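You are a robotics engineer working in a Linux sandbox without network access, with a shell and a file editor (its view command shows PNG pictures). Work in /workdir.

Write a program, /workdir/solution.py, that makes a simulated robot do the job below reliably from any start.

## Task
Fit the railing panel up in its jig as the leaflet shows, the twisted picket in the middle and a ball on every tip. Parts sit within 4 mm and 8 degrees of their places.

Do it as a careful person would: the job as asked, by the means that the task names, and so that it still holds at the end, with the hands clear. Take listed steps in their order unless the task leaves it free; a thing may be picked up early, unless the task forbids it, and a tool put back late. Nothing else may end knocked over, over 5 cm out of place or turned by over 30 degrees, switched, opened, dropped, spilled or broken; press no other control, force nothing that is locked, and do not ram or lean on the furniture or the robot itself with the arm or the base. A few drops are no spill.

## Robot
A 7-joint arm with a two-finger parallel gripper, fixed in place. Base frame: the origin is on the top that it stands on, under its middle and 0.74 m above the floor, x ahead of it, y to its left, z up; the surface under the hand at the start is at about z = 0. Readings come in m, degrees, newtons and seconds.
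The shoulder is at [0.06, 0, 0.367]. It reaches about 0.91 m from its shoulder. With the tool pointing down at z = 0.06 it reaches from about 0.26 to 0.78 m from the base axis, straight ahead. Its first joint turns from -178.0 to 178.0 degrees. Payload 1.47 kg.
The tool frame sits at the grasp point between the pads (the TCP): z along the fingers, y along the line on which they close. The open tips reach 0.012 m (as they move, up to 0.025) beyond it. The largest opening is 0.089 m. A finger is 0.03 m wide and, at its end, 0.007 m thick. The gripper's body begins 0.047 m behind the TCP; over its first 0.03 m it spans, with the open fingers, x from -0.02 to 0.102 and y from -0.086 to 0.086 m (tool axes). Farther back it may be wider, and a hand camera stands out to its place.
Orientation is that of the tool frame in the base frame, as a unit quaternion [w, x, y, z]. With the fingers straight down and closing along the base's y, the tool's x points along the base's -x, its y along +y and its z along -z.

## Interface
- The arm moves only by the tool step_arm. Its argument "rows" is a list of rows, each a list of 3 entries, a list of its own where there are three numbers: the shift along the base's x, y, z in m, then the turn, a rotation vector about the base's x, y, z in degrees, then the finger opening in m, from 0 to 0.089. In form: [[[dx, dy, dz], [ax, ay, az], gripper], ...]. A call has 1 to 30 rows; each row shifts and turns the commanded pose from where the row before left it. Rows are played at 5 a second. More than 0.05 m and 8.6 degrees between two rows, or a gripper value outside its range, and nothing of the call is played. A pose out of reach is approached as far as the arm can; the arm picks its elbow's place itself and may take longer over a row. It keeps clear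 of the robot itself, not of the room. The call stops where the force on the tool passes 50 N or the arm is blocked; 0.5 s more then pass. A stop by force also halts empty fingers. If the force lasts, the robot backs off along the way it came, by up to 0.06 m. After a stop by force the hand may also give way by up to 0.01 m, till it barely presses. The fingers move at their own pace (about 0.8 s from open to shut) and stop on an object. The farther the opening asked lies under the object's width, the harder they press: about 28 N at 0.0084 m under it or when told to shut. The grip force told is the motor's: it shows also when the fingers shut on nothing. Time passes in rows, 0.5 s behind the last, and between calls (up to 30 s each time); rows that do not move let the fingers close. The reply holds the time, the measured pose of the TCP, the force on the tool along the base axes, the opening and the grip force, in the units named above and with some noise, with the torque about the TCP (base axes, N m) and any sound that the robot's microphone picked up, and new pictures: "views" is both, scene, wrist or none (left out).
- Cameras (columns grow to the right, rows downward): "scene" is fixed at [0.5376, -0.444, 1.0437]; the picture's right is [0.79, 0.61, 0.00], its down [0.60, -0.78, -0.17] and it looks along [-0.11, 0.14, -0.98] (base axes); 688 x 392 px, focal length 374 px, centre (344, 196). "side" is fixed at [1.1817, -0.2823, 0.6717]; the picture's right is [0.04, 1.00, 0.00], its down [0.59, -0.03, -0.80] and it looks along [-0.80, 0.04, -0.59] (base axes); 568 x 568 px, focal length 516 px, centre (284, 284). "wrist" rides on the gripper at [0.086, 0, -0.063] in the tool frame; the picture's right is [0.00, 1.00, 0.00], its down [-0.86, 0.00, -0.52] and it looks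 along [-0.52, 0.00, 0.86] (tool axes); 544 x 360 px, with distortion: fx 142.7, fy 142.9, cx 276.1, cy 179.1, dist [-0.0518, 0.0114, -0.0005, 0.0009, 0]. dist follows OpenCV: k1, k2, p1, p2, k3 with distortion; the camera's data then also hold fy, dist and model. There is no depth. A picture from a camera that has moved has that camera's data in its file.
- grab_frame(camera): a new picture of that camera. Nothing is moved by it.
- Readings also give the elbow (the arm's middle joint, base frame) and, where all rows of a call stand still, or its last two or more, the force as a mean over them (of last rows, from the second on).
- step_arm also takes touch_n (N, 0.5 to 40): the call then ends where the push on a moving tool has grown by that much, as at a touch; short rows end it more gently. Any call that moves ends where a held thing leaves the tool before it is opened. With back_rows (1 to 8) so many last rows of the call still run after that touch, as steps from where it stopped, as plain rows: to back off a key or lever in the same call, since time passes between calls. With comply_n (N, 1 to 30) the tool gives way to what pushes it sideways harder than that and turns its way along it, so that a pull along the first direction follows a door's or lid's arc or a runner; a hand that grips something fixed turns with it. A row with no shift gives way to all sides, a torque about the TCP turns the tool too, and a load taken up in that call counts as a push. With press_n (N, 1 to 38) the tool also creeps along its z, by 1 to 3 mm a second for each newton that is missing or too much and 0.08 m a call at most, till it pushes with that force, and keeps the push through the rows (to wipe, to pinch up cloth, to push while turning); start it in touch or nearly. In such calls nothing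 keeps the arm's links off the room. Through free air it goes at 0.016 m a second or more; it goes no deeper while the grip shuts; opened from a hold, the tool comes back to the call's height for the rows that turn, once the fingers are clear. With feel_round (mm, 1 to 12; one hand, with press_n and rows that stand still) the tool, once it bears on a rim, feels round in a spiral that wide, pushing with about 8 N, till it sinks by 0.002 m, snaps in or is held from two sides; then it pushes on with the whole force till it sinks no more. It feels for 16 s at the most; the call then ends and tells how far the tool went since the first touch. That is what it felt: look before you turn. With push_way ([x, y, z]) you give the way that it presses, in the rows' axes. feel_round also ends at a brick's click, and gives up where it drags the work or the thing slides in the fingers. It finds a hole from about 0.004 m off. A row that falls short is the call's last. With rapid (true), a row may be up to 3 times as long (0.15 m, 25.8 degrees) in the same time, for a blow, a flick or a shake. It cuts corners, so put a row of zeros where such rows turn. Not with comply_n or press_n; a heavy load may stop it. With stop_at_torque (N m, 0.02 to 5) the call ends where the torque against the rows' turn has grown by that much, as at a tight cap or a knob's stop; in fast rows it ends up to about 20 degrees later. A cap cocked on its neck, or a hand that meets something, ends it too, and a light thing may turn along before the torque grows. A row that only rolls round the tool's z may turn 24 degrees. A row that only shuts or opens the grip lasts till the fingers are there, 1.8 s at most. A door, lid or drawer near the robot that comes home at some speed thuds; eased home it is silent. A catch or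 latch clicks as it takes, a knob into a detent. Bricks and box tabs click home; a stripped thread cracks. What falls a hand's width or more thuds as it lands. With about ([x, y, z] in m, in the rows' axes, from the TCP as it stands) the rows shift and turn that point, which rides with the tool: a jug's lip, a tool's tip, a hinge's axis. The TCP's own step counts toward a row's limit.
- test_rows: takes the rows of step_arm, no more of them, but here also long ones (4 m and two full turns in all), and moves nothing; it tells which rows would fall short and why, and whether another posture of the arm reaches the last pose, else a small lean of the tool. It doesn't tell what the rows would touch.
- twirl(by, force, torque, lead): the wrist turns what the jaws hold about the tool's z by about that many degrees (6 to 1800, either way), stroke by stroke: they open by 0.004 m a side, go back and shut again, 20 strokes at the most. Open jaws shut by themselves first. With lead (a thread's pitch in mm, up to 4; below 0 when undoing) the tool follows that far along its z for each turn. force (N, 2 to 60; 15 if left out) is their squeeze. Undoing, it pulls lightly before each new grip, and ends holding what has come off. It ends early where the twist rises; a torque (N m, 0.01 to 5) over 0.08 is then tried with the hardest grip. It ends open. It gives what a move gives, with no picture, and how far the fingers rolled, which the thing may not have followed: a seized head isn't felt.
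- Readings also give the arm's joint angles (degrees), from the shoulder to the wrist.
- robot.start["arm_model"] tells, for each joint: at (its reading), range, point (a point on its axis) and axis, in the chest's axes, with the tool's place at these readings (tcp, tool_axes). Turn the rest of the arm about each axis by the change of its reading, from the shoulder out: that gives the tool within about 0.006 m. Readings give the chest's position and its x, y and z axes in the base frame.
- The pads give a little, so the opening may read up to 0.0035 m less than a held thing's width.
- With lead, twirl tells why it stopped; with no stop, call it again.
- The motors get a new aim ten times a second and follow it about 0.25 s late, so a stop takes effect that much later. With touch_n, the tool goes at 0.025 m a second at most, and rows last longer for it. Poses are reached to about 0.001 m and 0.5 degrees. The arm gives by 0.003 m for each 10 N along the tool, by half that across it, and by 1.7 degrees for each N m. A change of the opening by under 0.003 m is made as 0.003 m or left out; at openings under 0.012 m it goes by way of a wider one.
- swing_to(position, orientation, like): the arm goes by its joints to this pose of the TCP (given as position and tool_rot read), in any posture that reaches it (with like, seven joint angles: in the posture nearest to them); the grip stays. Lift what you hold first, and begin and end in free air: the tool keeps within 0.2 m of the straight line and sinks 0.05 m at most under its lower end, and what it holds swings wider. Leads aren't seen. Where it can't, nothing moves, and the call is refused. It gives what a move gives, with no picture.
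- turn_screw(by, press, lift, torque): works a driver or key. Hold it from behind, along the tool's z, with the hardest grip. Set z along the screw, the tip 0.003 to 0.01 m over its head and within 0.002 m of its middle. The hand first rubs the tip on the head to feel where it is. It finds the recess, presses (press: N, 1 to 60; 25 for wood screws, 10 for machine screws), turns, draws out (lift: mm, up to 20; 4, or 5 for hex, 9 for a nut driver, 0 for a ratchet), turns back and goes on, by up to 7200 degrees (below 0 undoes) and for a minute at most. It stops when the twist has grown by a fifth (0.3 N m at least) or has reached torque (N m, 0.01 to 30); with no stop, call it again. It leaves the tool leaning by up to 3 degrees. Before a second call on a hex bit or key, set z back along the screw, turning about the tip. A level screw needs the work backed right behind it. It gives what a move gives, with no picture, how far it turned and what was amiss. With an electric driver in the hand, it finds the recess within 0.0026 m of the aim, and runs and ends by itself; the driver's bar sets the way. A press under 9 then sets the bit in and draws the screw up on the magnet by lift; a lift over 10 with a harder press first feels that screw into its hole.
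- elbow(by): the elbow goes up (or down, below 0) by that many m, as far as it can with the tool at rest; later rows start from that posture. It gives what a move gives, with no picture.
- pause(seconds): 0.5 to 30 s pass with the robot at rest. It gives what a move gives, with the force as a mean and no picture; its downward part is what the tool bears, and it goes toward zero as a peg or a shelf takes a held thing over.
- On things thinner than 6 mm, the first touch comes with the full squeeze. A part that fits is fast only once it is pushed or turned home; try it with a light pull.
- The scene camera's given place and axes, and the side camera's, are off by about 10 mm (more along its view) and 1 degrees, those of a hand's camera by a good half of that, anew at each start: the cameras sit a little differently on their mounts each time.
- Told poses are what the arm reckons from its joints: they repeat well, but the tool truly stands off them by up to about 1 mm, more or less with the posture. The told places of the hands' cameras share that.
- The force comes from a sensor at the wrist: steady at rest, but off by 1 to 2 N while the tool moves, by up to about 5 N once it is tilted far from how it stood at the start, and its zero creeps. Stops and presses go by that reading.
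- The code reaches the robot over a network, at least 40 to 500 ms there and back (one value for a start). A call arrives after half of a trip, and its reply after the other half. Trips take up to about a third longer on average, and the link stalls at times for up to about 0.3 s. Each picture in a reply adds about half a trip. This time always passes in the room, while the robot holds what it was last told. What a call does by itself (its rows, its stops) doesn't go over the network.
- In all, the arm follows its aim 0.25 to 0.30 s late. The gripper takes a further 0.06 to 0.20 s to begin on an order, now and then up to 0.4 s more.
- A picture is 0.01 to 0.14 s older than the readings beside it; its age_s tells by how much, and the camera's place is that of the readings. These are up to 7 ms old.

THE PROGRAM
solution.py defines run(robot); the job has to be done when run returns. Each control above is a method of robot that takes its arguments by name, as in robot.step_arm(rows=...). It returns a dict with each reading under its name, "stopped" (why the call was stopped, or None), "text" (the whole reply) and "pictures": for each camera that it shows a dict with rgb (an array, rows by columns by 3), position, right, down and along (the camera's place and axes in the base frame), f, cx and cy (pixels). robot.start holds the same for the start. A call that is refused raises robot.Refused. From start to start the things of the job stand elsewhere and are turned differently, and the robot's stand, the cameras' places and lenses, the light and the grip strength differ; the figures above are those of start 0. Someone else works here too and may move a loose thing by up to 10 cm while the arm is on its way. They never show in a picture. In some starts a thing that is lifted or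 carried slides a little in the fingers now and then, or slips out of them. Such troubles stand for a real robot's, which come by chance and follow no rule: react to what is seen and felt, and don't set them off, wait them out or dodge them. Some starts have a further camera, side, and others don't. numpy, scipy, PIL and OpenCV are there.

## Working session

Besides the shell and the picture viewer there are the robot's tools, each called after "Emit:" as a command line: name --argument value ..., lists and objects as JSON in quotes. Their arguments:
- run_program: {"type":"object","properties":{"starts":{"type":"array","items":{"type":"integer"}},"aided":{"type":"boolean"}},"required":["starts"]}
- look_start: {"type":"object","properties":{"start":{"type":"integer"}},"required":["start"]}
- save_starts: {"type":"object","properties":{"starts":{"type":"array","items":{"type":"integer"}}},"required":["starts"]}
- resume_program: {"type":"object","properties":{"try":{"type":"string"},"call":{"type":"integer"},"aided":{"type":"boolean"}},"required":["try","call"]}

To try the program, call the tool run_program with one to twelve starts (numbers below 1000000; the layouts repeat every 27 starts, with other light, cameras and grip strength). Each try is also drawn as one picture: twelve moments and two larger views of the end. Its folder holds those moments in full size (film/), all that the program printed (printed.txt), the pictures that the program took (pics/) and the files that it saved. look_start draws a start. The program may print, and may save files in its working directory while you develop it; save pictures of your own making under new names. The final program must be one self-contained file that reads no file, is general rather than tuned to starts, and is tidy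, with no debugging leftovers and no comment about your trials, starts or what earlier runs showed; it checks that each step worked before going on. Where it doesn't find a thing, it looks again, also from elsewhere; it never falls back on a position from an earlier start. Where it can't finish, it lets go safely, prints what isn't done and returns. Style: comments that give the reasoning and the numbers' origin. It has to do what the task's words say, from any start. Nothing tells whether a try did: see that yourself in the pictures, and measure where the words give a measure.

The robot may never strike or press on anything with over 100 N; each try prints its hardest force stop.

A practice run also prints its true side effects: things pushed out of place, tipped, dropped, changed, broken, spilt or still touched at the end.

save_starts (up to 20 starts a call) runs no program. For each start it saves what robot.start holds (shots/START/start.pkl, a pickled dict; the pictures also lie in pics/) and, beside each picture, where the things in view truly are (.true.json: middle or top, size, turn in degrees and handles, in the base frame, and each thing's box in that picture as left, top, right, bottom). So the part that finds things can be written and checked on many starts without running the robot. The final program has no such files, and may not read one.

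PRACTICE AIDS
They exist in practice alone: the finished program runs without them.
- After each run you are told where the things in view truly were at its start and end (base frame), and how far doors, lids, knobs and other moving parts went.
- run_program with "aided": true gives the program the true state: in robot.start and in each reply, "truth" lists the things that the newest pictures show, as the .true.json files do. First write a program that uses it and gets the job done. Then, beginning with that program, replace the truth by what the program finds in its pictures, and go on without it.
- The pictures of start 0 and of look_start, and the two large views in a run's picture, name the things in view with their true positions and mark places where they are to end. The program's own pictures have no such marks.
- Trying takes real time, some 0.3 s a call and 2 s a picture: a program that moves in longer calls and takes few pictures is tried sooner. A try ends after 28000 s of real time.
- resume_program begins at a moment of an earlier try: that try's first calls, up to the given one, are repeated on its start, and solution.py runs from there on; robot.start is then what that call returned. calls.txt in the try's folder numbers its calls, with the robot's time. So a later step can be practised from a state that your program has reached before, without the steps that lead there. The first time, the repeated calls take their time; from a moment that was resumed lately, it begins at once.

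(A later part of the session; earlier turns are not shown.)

```bash
cd /workdir; sed -n 1,330p dev/src/40_job.py
```

```text
# --------------------------------------------------------------------------------------------
# The job
# --------------------------------------------------------------------------------------------

# The leaflet's steps: a part and its hole, counted from the middle and away from the robot.
# Large balls come before their small neighbours stand in the way of the fingers.
STEPS = ((TUBE, 0), (POST, 2), (POST, -2), (PLAIN, -1), (TWISTED, 0), (PLAIN, 1), (SHOE, 1), (SHOE, -1),
         (FLAT, 0), (LARGE, -2), (LARGE, 2), (SMALL, -1), (SMALL, 0), (SMALL, 1))
FITTED_AT = {TUBE: 0.018, FLAT: 0.172, SHOE: TUBE_TOP, LARGE: FLAT_TOP, SMALL: FLAT_TOP,
             **dict.fromkeys(BARS, 0.098)}

# Where to look from: the TCP along, across and over the jig's middle, then yaw and lean.
FIRST_LOOK = (-0.03, 0, 0.28, 180, 20)
JIG_LOOKS = ((0, -0.055, 0.09, 270), (0.06, 0, 0.08, 180), (0, 0.055, 0.09, 90), (-0.06, 0, 0.08, 0))
TABLE_LOOKS = ((0, -0.04, 0.28, 180, 20), (0.17, 0.08, 0.28, 180, 25), (0.17, -0.12, 0.28, 180, 25),
               (0.24, 0.06, 0.28, 90, 20), (-0.04, 0.02, 0.28, 90, 20))
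RACK_LOOKS = ((-0.2, -0.03, 0.26, 180), (-0.2, -0.06, 0.26, 135), (-0.19, -0.03, 0.26, 0))
PLACE_LOOKS = ((0, 0.27, 90), (0.04, 0.28, 90), (-0.07, 0.25, 90, -15))  # level with a hole
# Each look round is shifted against the one before, so that what was hidden shows.
LOOK_SHIFTS = ((0, 0, 0), (0.04, -0.04, 0.02), (-0.02, 0.03, 0))

# Spots to try, in steps along and across the jig, when a part does not go in where it was aimed.
PECKS = ((0, 0), (1, 0), (-1, 0), (0, 1), (0, -1), (2, 0), (-2, 0))


class Job:
    def __init__(self, robot):
        self.robot, self.arm = robot, Arm(robot)
        self.eye = Eye(self.arm.pose, robot.start["pictures"]["wrist"])
        self.jig = self.jig_views = self.survey = self.clutter = self.first_clutter = None
        self.fitted, self.loose = set(), []  # steps that are done; things still to be fitted
        self.held = None  # the thing in the jaws, with its pose in the tool's frame
        self.way_back = []  # that thing's poses on its way back to where it was taken
        self.laid = None  # the thing that was last set down
        self.spots_used = []  # where things were set down since a part was last fitted
        self.under_way = None  # the step that has been begun and is not yet seen to be done
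        self.failures = []  # things, and grips on them, that came to nothing
        self.look_shifts = cycle(LOOK_SHIFTS)

    @property
    def open_steps(self):
        return [step for step in STEPS if step not in self.fitted]

    def in_panel(self, kind, hole):
        return Thing(kind, self.jig @ Pose([PITCH * hole, 0, FITTED_AT[kind]]))

    def panel(self, steps):
        return [Thing(JIG, self.jig), *(self.in_panel(*step) for step in steps)]

    def on_jig(self, thing):
        return Thing(JIG, self.jig).meets(thing.middle * [1, 1, 0])

    def is_stray(self, thing):
        """Whether it is a bar out of the rack, which stands 0.26 m from the jig's middle towards the robot."""
        return thing.kind in BARS and not (thing.on_end and self.jig.inv()(thing.middle)[0] < -0.2)

    def room(self, without=None, steps=None):
        """The free space with those steps done; by default, as things stand."""
        things = self.panel(steps or self.fitted) + [thing for thing in self.loose if thing is not without]
        return Room(self.arm, self.survey, np.maximum(self.clutter, self.survey.heights(things)))

    def over_jig(self, u, v, z, yaw, lean=0):
        return self.jig @ Pose([u, v, z], hand(yaw, lean))

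    # ---- Looking ---------------------------------------------------------------------------

    def view(self):
        return View(self.eye, self.arm.reply["pictures"]["wrist"], self.arm.pose.p, self.arm.width)

    def look(self, *goals):
        self.arm.travel(*goals, rest=2, views="wrist")
        return self.view()

    def look_from(self, places, shift=(0, 0, 0)):
        """Views from places over the jig, with nothing in the way between them."""
        views = []
        for place in places:
            self.arm.swing(self.arm.drawn_in(self.over_jig(*place).moved(shift)))
            views.append(self.look())
        return views

    def find_jig(self):
        """Look where the fixed cameras show a blue plate, then all round; calibrate on the plate."""
        fixed = [Picture(picture) for name, picture in self.robot.start["pictures"].items() if name != "wrist"]
        hints = sorted((plate for picture in fixed for plate in blue_plates(picture)), key=lambda plate: plate[0])
        spots = [pose.p for misfit, pose in hints if misfit < 0.15]
        spots += [turn(EZ, heading(self.arm.pose.p) + angle) @ [0.45, 0, 0] for angle in (0, 40, -40, 80, -80)]
        self.arm.opening = 0.089  # Wide open, the fingers hide the least.
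        for spot in spots:
            self.arm.rise(0.42)
            self.arm.swing(Pose(spot, hand(heading(spot) + 180)).at(0.4), stride=360)
            plates = blue_plates(self.look())
            if not plates or plates[0][0] > 0.1:
                continue
            self.jig = plates[0][1]
            views = self.jig_views = self.look_from([FIRST_LOOK])
            self.eye.wood = wood_colour(views[0], self.jig)
            self.jig = min(blue_plates(views[0]) + plates[:1], key=lambda plate: plate[0])[1]
            self.arm.swing(self.over_jig(*JIG_LOOKS[0]).at(0.2))
            views += self.look_from(JIG_LOOKS)
            self.jig, support = calibrate(views, self.jig)
            if support > 0.5:
                return
        raise Mishap("the jig was not found")

    def failures_on(self, thing):
        return sum(alike(failed.kind) is alike(thing.kind) and np.linalg.norm(failed.middle - thing.middle) < 0.02
                   for failed, _ in self.failures)

    def look_round(self, credit=0.0):
        """Find all the parts that are not yet fitted, and what else is in the way.

        `credit` is added to the scores: what is accepted on credit is still checked from close by.
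        """
        self.arm.opening = 0.089
        self.arm.rise(0.28)  # over all that stands on the table
        views = self.look_from(TABLE_LOOKS + RACK_LOOKS, self.jig.R @ next(self.look_shifts))
        first = self.first_clutter is None
        if first:  # Views from afar settle the plate's direction best.
            self.jig = calibrate(self.jig_views + views[:len(TABLE_LOOKS)], self.jig)[0]
            self.jig_views.clear()
        survey = self.survey = Survey(views, self.jig)
        wanted = Counter(alike(kind) for kind, _ in self.open_steps)
        panel, before, self.loose = self.panel(self.fitted), self.loose, []

        def add(found):
            for thing in found:
                # What stood there at the first look and was no part then is less likely to be one now.
                old = 0 if first else np.mean(survey.under(self.first_clutter, thing.points) > 0)
                thing.score += credit - 0.03 * self.failures_on(thing) - 0.15 * old
            chosen = select(found, wanted, self.loose + panel[1:])
            wanted.subtract(alike(thing.kind) for thing in chosen)
            self.loose += chosen

        # While both rails are loose, one may have been taken for the other: they are told apart anew.
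        add([survey.still_there(thing, panel + before) for thing in before if self.fitted or thing.kind not in RAILS])
        # Bars stand in their rack, 6 mm up; one that was dropped may have landed on end near the jig.
        for some, middle in ((views[-4:], (-0.26, 0, 0.006)), (views[:len(TABLE_LOOKS)], (0, 0, 0))):
            if wanted[POST] + wanted[PLAIN]:
                add(Survey(some, self.jig).standing_bars(self.jig(middle), panel + self.loose))
        pickets = {bar: twistedness(views[-4:-1], bar) for bar in self.loose if bar.kind is PLAIN and bar.on_end}
        # Plain pickets reach 0.03, the twisted one 0.075 or more.
        if max(pickets.values(), default=0) > 0.04 and all(thing.kind is not TWISTED for thing in panel + self.loose):
            max(pickets, key=pickets.get).kind = TWISTED
        for kinds in (RAILS, BARS):
            kinds = [kind for kind in kinds if wanted[alike(kind)]]
            if kinds:
                add(survey.long_parts(kinds, panel + self.loose))
        add([thing for kind in FITTINGS if wanted[kind] for thing in survey.fittings(kind, panel + self.loose)])
        for kind in BALLS:
            if wanted[kind] and (FLAT, 0) in self.fitted:
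                add(survey.on_rail(kind, self.in_panel(FLAT, 0), panel + self.loose))
        clutter = survey.clutter(panel + self.loose)
        self.clutter = np.maximum(clutter, survey.racks(panel + self.loose))
        if first:
            self.first_clutter = clutter

    def inspect(self, step, fallen=False):
        """Look at a step's place and note whether its part is in. Returns the part if it is perched there.

        A ball that has fallen on its tip may lean along the line of sight, so it takes all views to tell.
        """
        (kind, hole), thing, views = step, self.in_panel(*step), []
        others = [bar for bar in self.panel(self.fitted - {step}) if bar.kind in BARS and kind not in RAILS
                  and not bar.meets(thing.pose.at(0.1).p)]
        self.arm.opening = 0.06
        self.fitted.add(step)
        for place in PLACE_LOOKS:
            self.cruise(self.over_jig(PITCH * hole, *place))
            views.append(self.look())
            if not (fallen and kind in BALLS) and is_in_place(views[-1], thing, others):
                return None
        seen = perched(views, thing, others)
        if seen and np.linalg.norm(seen.middle - thing.middle) < 0.003:
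            return None
        self.fitted.discard(step)
        return seen

    def find(self, kind):
        """A loose part of that kind. Of the pickets, the one nearest the base, as the rest hem it in.

        A bar that is out of its rack comes first, and a missing one is sought first: it may be in the next one's way.
        """
        wanted = sum(alike(other) is alike(kind) for other, _ in self.open_steps) if kind in BARS else 1
        for credit in (None, 0, 0.08, 0.16):
            if credit is not None:
                self.look_round(credit)
            found = [thing for thing in self.loose if alike(thing.kind) is alike(kind)]
            if len(found) >= (1 if credit else wanted) or self.laid in found:
                break
        if self.laid in found:
            return self.laid
        return min(found, key=lambda thing: (not self.is_stray(thing), np.hypot(*thing.middle[:2])), default=None)

    # ---- Taking and leaving ----------------------------------------------------------------

    def cruise(self, goal):
        first, second, posture = self.room().route(goal, self.held)
        self.arm.travel(first)
        self.arm.swing(second, posture)
        if np.linalg.norm(second.p - goal.p) > MM:
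            self.arm.travel(goal)

    def rank(self, thing, options, room, way=None):
        """Grips, or rakes that go that way, with their costs, the cheapest first. A touch costs 100."""
        costs, poses = zip(*options)
        paths = [[pose.moved(back * retreat(thing, pose)) for back in (0.12, 0.06)]
                 + (way_out(thing, pose)[::3] if way is None else [pose, pose.moved(RAKE * way)]) for pose in poses]
        openings = [open_width(thing, pose.R) if way is None else 0 for pose in poses]
        costs = costs + 100 * np.maximum(1 - room.ease_along(paths, openings), 0)
        for _, failed in self.failures:  # The fingers come down in the same place when the hand is turned round.
            costs += [40 * (np.linalg.norm(pose.p - failed.p) < 0.02
                            and np.abs(np.diag(pose.R.T @ failed.R)[1:]).min() > 0.9) for pose in poses]
        return sorted(zip(costs, poses), key=lambda option: option[0])

    def choose_grip(self, thing):
        """A slanted grip for a fallen thing if there is room for one, or else one from above, with its cost.

        A bar is first laid out by its middle, where the jaws can tell whether it is twisted.
        """
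        room = self.room(without=thing)
        if not thing.upright and (thing.kind in FITTINGS or thing.kind in BARS and thing is self.laid):
            cost, pose = self.rank(thing, slanted_grips(thing), room)[0]
            if cost < 30:
                return cost, pose
        cost, pose = self.rank(thing, grips(thing), room)[0]
        return (cost, pose) if cost < 200 else (np.inf, None)

    def track(self, view, thing, pose, whole=True):
        """Check in a close view that the thing is still there, and correct the tool's pose to suit."""
        others = [other for other in self.loose if other.distance(thing.middle) < 0.1]
        seen = fit_closely(view, thing, others)
        turned = seen.on_edge != thing.on_edge
        if whole and (turned or thing.kind in FITTINGS):
            # From close by the true posture fits better by 0.2 or more, and a wrong one by 0.12 at the most.
            rival = seen if turned else other_posture(view, seen, others)
            if rival.score > (0.6 if turned else max(seen.score + 0.18, LEAST_SCORE[thing.kind])):
                self.loose.append(rival)
                self.failures[-1] = (thing, Pose())  # The grip is not to blame.
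                raise Misjudged(f"the {thing.kind.name} rests otherwise than it seemed")
        # A rail's holes show only with the bright table behind them.
        shifted = thing.kind in RAILS and seen.upright and not self.on_jig(seen) and holes_match([view], seen) < 0.35
        # Between the fingers a silver ball scores as little as 0.3; bare table scores under 0.1.
        if turned or shifted or seen.score < 0.22 or np.linalg.norm(seen.middle - thing.middle) > 0.012:
            raise Mishap(f"the {thing.kind.name} is not where it was")
        if thing.kind in BARS and thing.upright:  # Seen end on, it is placed worse than from afar.
            return thing, pose
        spin = turn(EZ, 0 if thing.on_end else heading(seen.axis) - heading(thing.axis))
        return seen, top_grip(seen, spin @ pose.R).moved(spin @ (pose.p - top_grip(thing, pose.R).p))

    def approach(self, thing, pose):
        """Go to 40 mm short of a pose at a thing, looking on the way, since someone may move it."""
        self.failures.append((thing, pose))
        self.cruise(pose.moved(0.12 * retreat(thing, pose)))
        self.loose.remove(thing)
        for distance in (0.12, 0.06):
            thing, pose = self.track(self.look(pose.moved(distance * retreat(thing, pose))), thing, pose)
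        self.arm.settle(pose.moved(0.04 * retreat(thing, pose)))
        return thing, pose

    def rake(self, thing):
        """Draw a thing out to where the jaws fit round it. Returns False if there is no way to."""
        if thing.kind in RAILS and self.on_jig(thing):  # It would be forced against the lugs or the tips.
            return False
        arm, room = self.arm, self.room(without=thing)
        options = [(cost + 20 * i, pose, way) for i, way in enumerate(room.ways_to_rake(thing))
                   for cost, pose in self.rank(thing, rakes(thing, way), room, way)[:1] if cost < 130]
        if not options:
            return False
        _, pose, way = min(options, key=lambda option: option[0])
        arm.opening = 0.06  # Shut fingers would hide it.
        thing, pose = self.approach(thing, pose)
        arm.jaws(0)
        arm.feel(pose.p + 0.003 * EZ - arm.aim.p, 4, step=4 * MM) or arm.feel(-0.02 * EZ, 3)
        arm.go(arm.aim.moved(RAKE * way), step=4 * MM, press_n=7, push_way=[0, 0, -1])
        arm.aim = arm.pose
        arm.travel(arm.aim.moved(0.05 * retreat(thing, pose)), step=0.015)
        self.look_round()
        return True

    def fetch(self, thing, pose):
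        """Take a thing up with the tool at about that pose."""
        arm, known = self.arm, thing is self.laid
        arm.opening = open_width(thing, pose.R)
        thing, pose = self.approach(thing, pose)
        arm.feel(-0.04 * retreat(thing, pose), 5, step=4 * MM, rest=2, views="wrist")
        if np.linalg.norm(arm.pose.p - pose.p) > 0.005:
            raise Mishap(f"the fingers met something beside the {thing.kind.name}")
        if np.linalg.norm(self.track(self.view(), thing, pose, whole=False)[1].p - arm.pose.p) > 0.006:
            raise Mishap(f"the {thing.kind.name} is not between the fingers")
        # 8.4 mm under the width gives the full squeeze. A bar may slide on to its thinner end,
        # and a rail that lies askew may turn on edge.
        arm.jaws(grip_width(thing, pose.R) - 0.012 if thing.kind in FITTINGS else 0)
        self.held, path = self.identify(thing, known), way_out(thing, arm.aim)
        self.way_back = [pose @ self.held.pose for pose in path[::-1]]
        self.failures = [(failed, grip) for failed, grip in self.failures if failed.distance(thing.middle) > 0.02]
        arm.follow(path[1:-1])
        arm.travel(path[-1], step=0.012)
        self.check_hold()
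        self.note_turning()

    def identify(self, thing, known):
        """What the jaws hold, going by its width, with its pose in the tool's frame."""
        width, kind, grip = self.arm.width, thing.kind, self.arm.pose.inv() @ thing.pose
        # The twist is 16 mm wide. In the rack the pads may end above it, so there the pictures count, too.
        if alike(kind) is PLAIN and not (known or kind is TWISTED and thing.on_end):
            kind = TWISTED if width > 0.0135 else PLAIN
        if kind in BARS and grip.R[2, 2] > 0:  # The end nearer the hand becomes the top.
            grip = grip @ Pose(R=turn(EY, 180))
        held = squared(Thing(kind, grip))
        # A shoe may be caught by its neck, the twisted picket by its plain end and a leaning rail on edge.
        most = 0.02 if kind in RAILS and not thing.upright else {SHOE: 0.009, TWISTED: 0.005}.get(kind, 0.0035)
        if not self.arm.holds or not -0.003 < grip_width(held, np.eye(3)) - width < most:
            raise Mishap(f"the jaws closed to {width / MM:.0f} mm, which is no {kind.name}")
        return held

    def check_hold(self):
        if not self.arm.holds:
            raise Mishap(f"the {self.held.kind.name} slipped out")

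    def note_turning(self):
        """A rail that was caught askew may turn on edge in the jaws at any time. Returns True if it now has."""
        held = self.held
        if held.kind not in RAILS or self.arm.width > held.kind.width - 0.005 or abs(held.pose.R[1, 2]) > 0.999:
            return False
        self.held = turned_on_edge(held)
        self.way_back = [pose @ held.pose.inv() @ self.held.pose for pose in self.way_back]
        return True
```

```bash
cd /workdir; sed -n 331,640p dev/src/40_job.py
```

```text
    def measure(self):
        """Update where the held thing sits. Returns False if the picture does not bear it out.

        Between the pads it can sink, and swing about the jaws' line; along that line they keep it centred.
        """
        view = self.look()
        self.check_hold()
        # A bar is seen nearly end on, which tells nothing of how far it has sunk; a rail's edges tell little.
        sinking = 3 if self.held.kind in FITTINGS else 1 if self.held.kind in RAILS else 0.5
        seen = refine_held(view, self.held, (1.5, 0.5, sinking, 0.3, 3, 0.5))
        if seen.score > 0.45:
            self.held.pose = seen.pose.moved((self.held.middle - seen.middle) * EY)
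        return seen.score > 0.45

    def release(self):
        arm = self.arm
        arm.jaws(arm.width + 0.014)
        self.held = None
        # Upwards in the plane of the pads: a rolled hand would else lift what leans on its lower finger.
        across = arm.aim.R[:, 1]
        arm.travel(arm.drawn_in(arm.aim.moved(0.06 * (EZ - across[2] * across)), arm.angles), step=0.015)

    def is_handy(self, thing, room):
        """Whether a thing can be taken, in that room, in a way that gets it nearer to being fitted."""
        fallen = not thing.upright and thing.kind not in RAILS
        options = [option for option in (slanted_grips if fallen else grips)(thing) if option[0] < 20]
        return self.rank(thing, options, room)[0][0] < 20

    def set_down(self, avoid=None):
        """Leave the held thing on the nearest bare spot from which it will be handy, well off `avoid`."""
        arm, survey, kind, grip = self.arm, self.survey, self.held.kind, self.held.pose
        waits = kind in (FLAT, *FITTINGS)  # It may have to wait for the bars, which travel in lanes beside the jig.
        now, later = self.room(), self.room(steps=STEPS if waits else None)
        spots = [spot for spot in survey.grid[::10, ::10][now.across[0][::10, ::10] > 0.03]
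                 if not waits or max(np.abs(self.jig.inv()(spot)[:2]) - [0.23, 0.095]) > 0]
        # A spot that led nowhere may have something in the way that the pictures do not show.
        spots = [spot for spot in spots if (not avoid or avoid.distance(spot) > 0.12)
                 and all(np.linalg.norm(spot - used) > 0.03 for used in self.spots_used)]
        # The arm works best up to 0.62 m from its base.
        here = arm.aim(self.held.middle) * [1, 1, 0]
        here *= min(1, 0.62 / np.linalg.norm(here))
        spots.sort(key=lambda spot: np.linalg.norm(spot - here))
        axes = [self.jig.R @ turn(EZ, yaw) @ setting_axes(self.held) for yaw in range(0, 360, 30)]
        axes.sort(key=lambda R: np.linalg.norm(rotvec(R @ arm.aim.R.T)))
        for spot, R in product(spots[:150] + spots[150::4], axes):
            thing = resting(kind, spot, R @ grip.R)
            pose, thing = thing.pose @ grip.inv(), tumbled(thing)
            if (now.clearance(thing.points * [1, 1, 0]).min() > (0.025 if kind in FITTINGS else 0.012)
                    and now.ease_along([[pose.moved(z * EZ) for z in (0.04, 0, 0.06)]], arm.width + 0.014) >= 1
                    and self.is_handy(thing, later)):
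                break
        else:
            raise Mishap(f"there is no room to set the {kind.name} down")
        self.cruise(pose.moved(0.04 * EZ))
        self.check_hold()
        if self.note_turning():
            self.set_down(avoid)
            return
        self.spots_used.append(spot)
        arm.travel(pose.moved(0.012 * EZ))
        arm.feel(-0.02 * EZ, 3)
        self.check_hold()
        if arm.pose.p[2] > pose.p[2] + 0.009:
            raise Mishap(f"something is in the way of the {kind.name}")
        self.release()
        self.laid = thing
        self.loose.append(thing)

    def recover(self):
        """After a mishap: put back what is still held, and back away with open jaws."""
        arm = self.arm
        if self.held and arm.holds:
            arm.go(arm.aim.moved(0.03 * EZ), step=0.01)
            path = [pose @ self.held.pose.inv() for pose in self.way_back]
            self.cruise(path[0])
            arm.follow(path[1:-1])
            arm.go(path[-1], step=0.004, pace=4, touch_n=6)
        if arm.holds:
            arm.jaws(arm.width + 0.014)
        self.held = None
        arm.go(arm.drawn_in(arm.aim.moved(-0.05 * arm.aim.R[:, 2]), arm.angles), step=0.015)

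    # ---- Fitting ---------------------------------------------------------------------------

    def holding(self, position, yaw):
        """The tool's pose that holds the part upright at that place, turned so against the jig."""
        return Pose(position, self.jig.R @ turn(EZ, yaw)) @ self.held.pose.inv()

    def insert(self, goal, yaw, step, slack):
        """Lower a rail or bar to its place; it is in if it comes within `slack` of the full depth.

        It starts 28 mm up, for 20 mm of engagement and room for what it may have sunk in the jaws.
        """
        arm, home = self.arm, self.holding(goal, yaw)
        for peck in PECKS:
            above = home.moved(self.jig.R @ [*(step * np.array(peck)), 0.028])
            arm.settle(above)
            arm.feel(-0.036 * EZ, 8)
            self.check_hold()
            if arm.pose.p[2] < home.p[2] + slack:
                return True
            arm.travel(arm.aim.at(above.p[2]), step=0.01)
        return False

    def fit_rail(self, goal, _):
        # A rail fits either way round: it keeps the way that is nearer.
        yaw = 180 * round(heading(self.jig.R.T @ self.arm.aim.R @ self.held.axis) / 180)
        self.cruise(self.holding(goal + 0.04 * EZ, yaw))
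        measured = self.measure()
        # The jig leaves the tube about 1 mm of play; the tips' tapers leave the flat rail more.
        fitted = self.insert(goal, yaw, *((1.2 * MM, 0.006) if self.held.kind is TUBE else (1.5 * MM, 0.009)))
        if not (fitted or measured):
            raise Mishap(f"the {self.held.kind.name} sits badly in the jaws")
        return fitted

    def fit_bar(self, goal, attempt):
        # A bar that was reared has the camera down beside it, and the wrist far out to that side.
        arm, yaws = self.arm, (0, 90, 270, 180)
        paths = [[self.holding(goal + z * EZ, yaw) for z in (0.07, 0)] for yaw in yaws]
        yaw = yaws[np.argmax(np.minimum(self.room().ease_along(paths, arm.width + 0.014), 1))]
        # Its foot shows well only against bare wood: look at it in a lane beside the jig.
        side = {90: 1, 270: -1}.get(yaw, np.sign(self.jig.inv()(arm.aim.p)[1]) * (-1) ** attempt)
        self.cruise(self.holding(goal + self.jig.R @ [0, 0.06 * side, 0.07], yaw))
        self.measure()
        # It may have sunk by up to the 45 mm that the pads overlap it: feel that on the tube, beside the hole.
        beside = self.jig.R @ [-0.014 if self.jig.inv()(goal)[0] > 0.01 else 0.014, 0, TUBE_TOP - JIG_TOP]
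        on_tube = self.holding(goal + beside, yaw)
        arm.travel(on_tube.moved(0.05 * EZ))
        touched = arm.feel(-0.06 * EZ, 3, step=2.5 * MM)
        self.check_hold()
        if not touched:
            raise Mishap("the tube rail is not under the bar")
        sunk = arm.pose.p[2] - on_tube.p[2]
        arm.travel(arm.aim.moved(0.012 * EZ), step=0.01)
        if sunk > 0.005:  # Then the picture was read wrongly, too.
            self.held.pose = self.held.pose @ Pose(-sunk * EZ)
            return False
        return self.insert(goal, yaw, 2.5 * MM, 0.009)

    def fit_round(self, goal, _):
        """Put a shoe or ball on a tip. Its hole is square: turn it under a light push until it drops."""
        arm, tip = self.arm, Pose(goal).at(TIP).p
        self.cruise(self.holding(tip + 0.065 * EZ, 30))
        self.measure()
        on_tip = self.holding(tip, 30)
        # A shoe is led down until the hand's body, 47 mm behind the TCP, is 3 mm over the tips; it slides the rest.
        lowest = TIP + 0.003 - min((on_tip.R @ [x, 0, -0.047])[2] for x in (-0.02, 0.102))
        for peck in PECKS[:5]:
            above = on_tip.moved(self.jig.R @ [*(2 * MM * np.array(peck)), 0.006])
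            arm.settle(above)
            arm.feel(-0.018 * EZ, 2)
            # Askew, it sinks 2 to 3 mm on the taper; in line, a ball sinks 12 mm and a shoe on and on.
            for _ in range(3):
                left = 110 - rotvec(arm.pose.R @ on_tip.R.T)[2]
                if left < 10:
                    break
                if arm.pose.p[2] > on_tip.p[2] - 0.006 and any(
                        arm.twist(self.held.pose.p, left / 2) for _ in range(2)):
                    arm.twist(self.held.pose.p, -4)
                arm.feel((lowest - arm.aim.p[2]) * EZ, 7)
                self.check_hold()
                if arm.pose.p[2] < on_tip.p[2] - 0.008:
                    return True
            arm.travel(arm.aim.at(above.p[2] + 0.004), step=0.01)
        return False

    def fit(self):
        """Fit the held part at the first open step of its kind, measuring it anew after each failure."""
        kind = self.held.kind
        step = next((step for step in self.open_steps if step[0] is kind), None)
        if not step:
            raise Mishap(f"no {kind.name} is wanted")
        self.under_way = step
        how = self.fit_rail if kind in RAILS else self.fit_bar if kind in BARS else self.fit_round
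        if not any(how(self.in_panel(*step).pose.p, attempt) for attempt in range(4)):
            raise Mishap(f"the {kind.name} does not go in")
        self.fitted.add(step)
        self.spots_used.clear()
        self.release()
        self.confirm(step)

    def confirm(self, step):
        self.under_way = step
        self.inspect(step)
        if step not in self.fitted:
            raise Mishap(f"the {step[0].name} is not in its place")
        self.under_way = None

    def clear_round(self, thing):
        """Move away the nearest part that hems a thing in. Returns False if there is none to move."""
        for other in sorted(self.loose, key=lambda other: thing.distance(other.middle)):
            if other is not thing and other.kind in FITTINGS and thing.distance(other.middle) < 0.1:
                cost, pose = self.choose_grip(other)
                if cost < 100:
                    self.fetch(other, pose)
                    self.set_down(avoid=thing)
                    return True
        return False

    def advance(self):
        """Handle one part. Returns False if the part that is due cannot be found."""
        kind, awkward = self.open_steps[0][0], []
        if len(self.fitted) == 1 and not any(map(self.is_stray, self.loose)):
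            # Standing bars will be in the arm's way: set right what leans or lies, and fetch far fittings nearer.
            awkward = [thing for thing in self.loose if thing.kind in (FLAT, *FITTINGS) and not thing.upright
                       or thing.kind in FITTINGS and not self.is_handy(thing, self.room(thing, STEPS))]
        thing = min(awkward, key=lambda thing: np.hypot(*thing.middle[:2])) if awkward else self.find(kind)
        if not thing:
            return False
        cost, pose = self.choose_grip(thing)
        if cost + 40 * self.failures_on(thing) > 110 and not (thing.kind in BARS and thing.on_end):
            remedies = (self.clear_round, self.rake) if thing.kind in FITTINGS else (self.rake, self.clear_round)
            if any(remedy(thing) for remedy in remedies):
                return True
        if not pose:
            self.failures.append((thing, Pose()))
            self.loose.remove(thing)
            raise Mishap(f"the {thing.kind.name} is out of reach")
        self.fetch(thing, pose)
        # One that was perched on a tip may sit askew in the jaws: the table squares it up.
        if awkward or not can_fit(self.held) or thing.kind in FITTINGS and thing.pose.p[2] > FLAT_TOP + 0.003:
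            self.set_down()
        else:
            self.fit()
        return True

    def feels_home(self, rail):
        """Press a rail down between its outer holes, and feel its height: caught on an edge, it looks much the same."""
        arm, level = self.arm, rail.points[:, 2].max() + tip_reach(0)
        arm.jaws(0)
        for along in (-1.5 * PITCH, 1.5 * PITCH):
            above = self.over_jig(along, 0, 0, 270).at(level + 0.03)
            self.cruise(above)
            arm.feel(-0.035 * EZ, 6)
            proud = arm.pose.p[2] - level
            arm.travel(above)
            if proud > 0.0035:  # The table's height and the arm's reckoning are each good to 1 mm.
                return False
        return True

    def take_stock(self):
        """After a mishap. A part that fell over its place may have gone in, or be perched there."""
        self.recover()
        step = self.under_way
        self.laid = step and self.inspect(step, fallen=True)
        if step in self.fitted and step[0] in RAILS and not self.feels_home(self.in_panel(*step)):
            self.fitted.remove(step)
            self.laid = self.in_panel(*step)
        if step in self.fitted:
            self.under_way = None
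        self.look_round()
        if self.laid and not any(thing.kind is self.laid.kind and thing.distance(self.laid.middle) < 0.02
                                 for thing in self.loose):
            self.loose.append(self.laid)

    def build(self):
        self.find_jig()
        self.look_round()
        troubled, rounds = False, Counter()
        # A fallen part takes up to four rounds. More than four such tries would only push things about.
        while rounds[len(self.fitted)] < 16:
            rounds[len(self.fitted)] += 1
            try:
                if troubled:
                    self.take_stock()
                troubled = False
                if not self.open_steps:
                    # The balls only sit on their tips: see that none has been brushed off since.
                    for step in STEPS[-5:]:
                        self.confirm(step)
                    return
                if not self.advance():
                    print("Stopped: the next part is nowhere to be seen")
                    return
            except Mishap as mishap:
                print("Trying again:", mishap)
                troubled = troubled or not isinstance(mishap, Misjudged)
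        raise Mishap("too many tries at one part")

    def withdraw(self):
        """Put back what is held, if that can be done, and take the hand clear."""
        for move in (self.recover, lambda: self.arm.rise(0.36)):
            try:
                move()
            except (Mishap, self.robot.Refused) as trouble:
                print("While withdrawing:", trouble)


def run(robot):
    job = Job(robot)
    try:
        job.build()
    except (Mishap, robot.Refused) as trouble:
        print("Stopped:", trouble)
    job.withdraw()
    if job.open_steps:
        print("Not fitted:", ", ".join(kind.name for kind, _ in job.open_steps))
    else:
        print("The panel is fitted up.")
```

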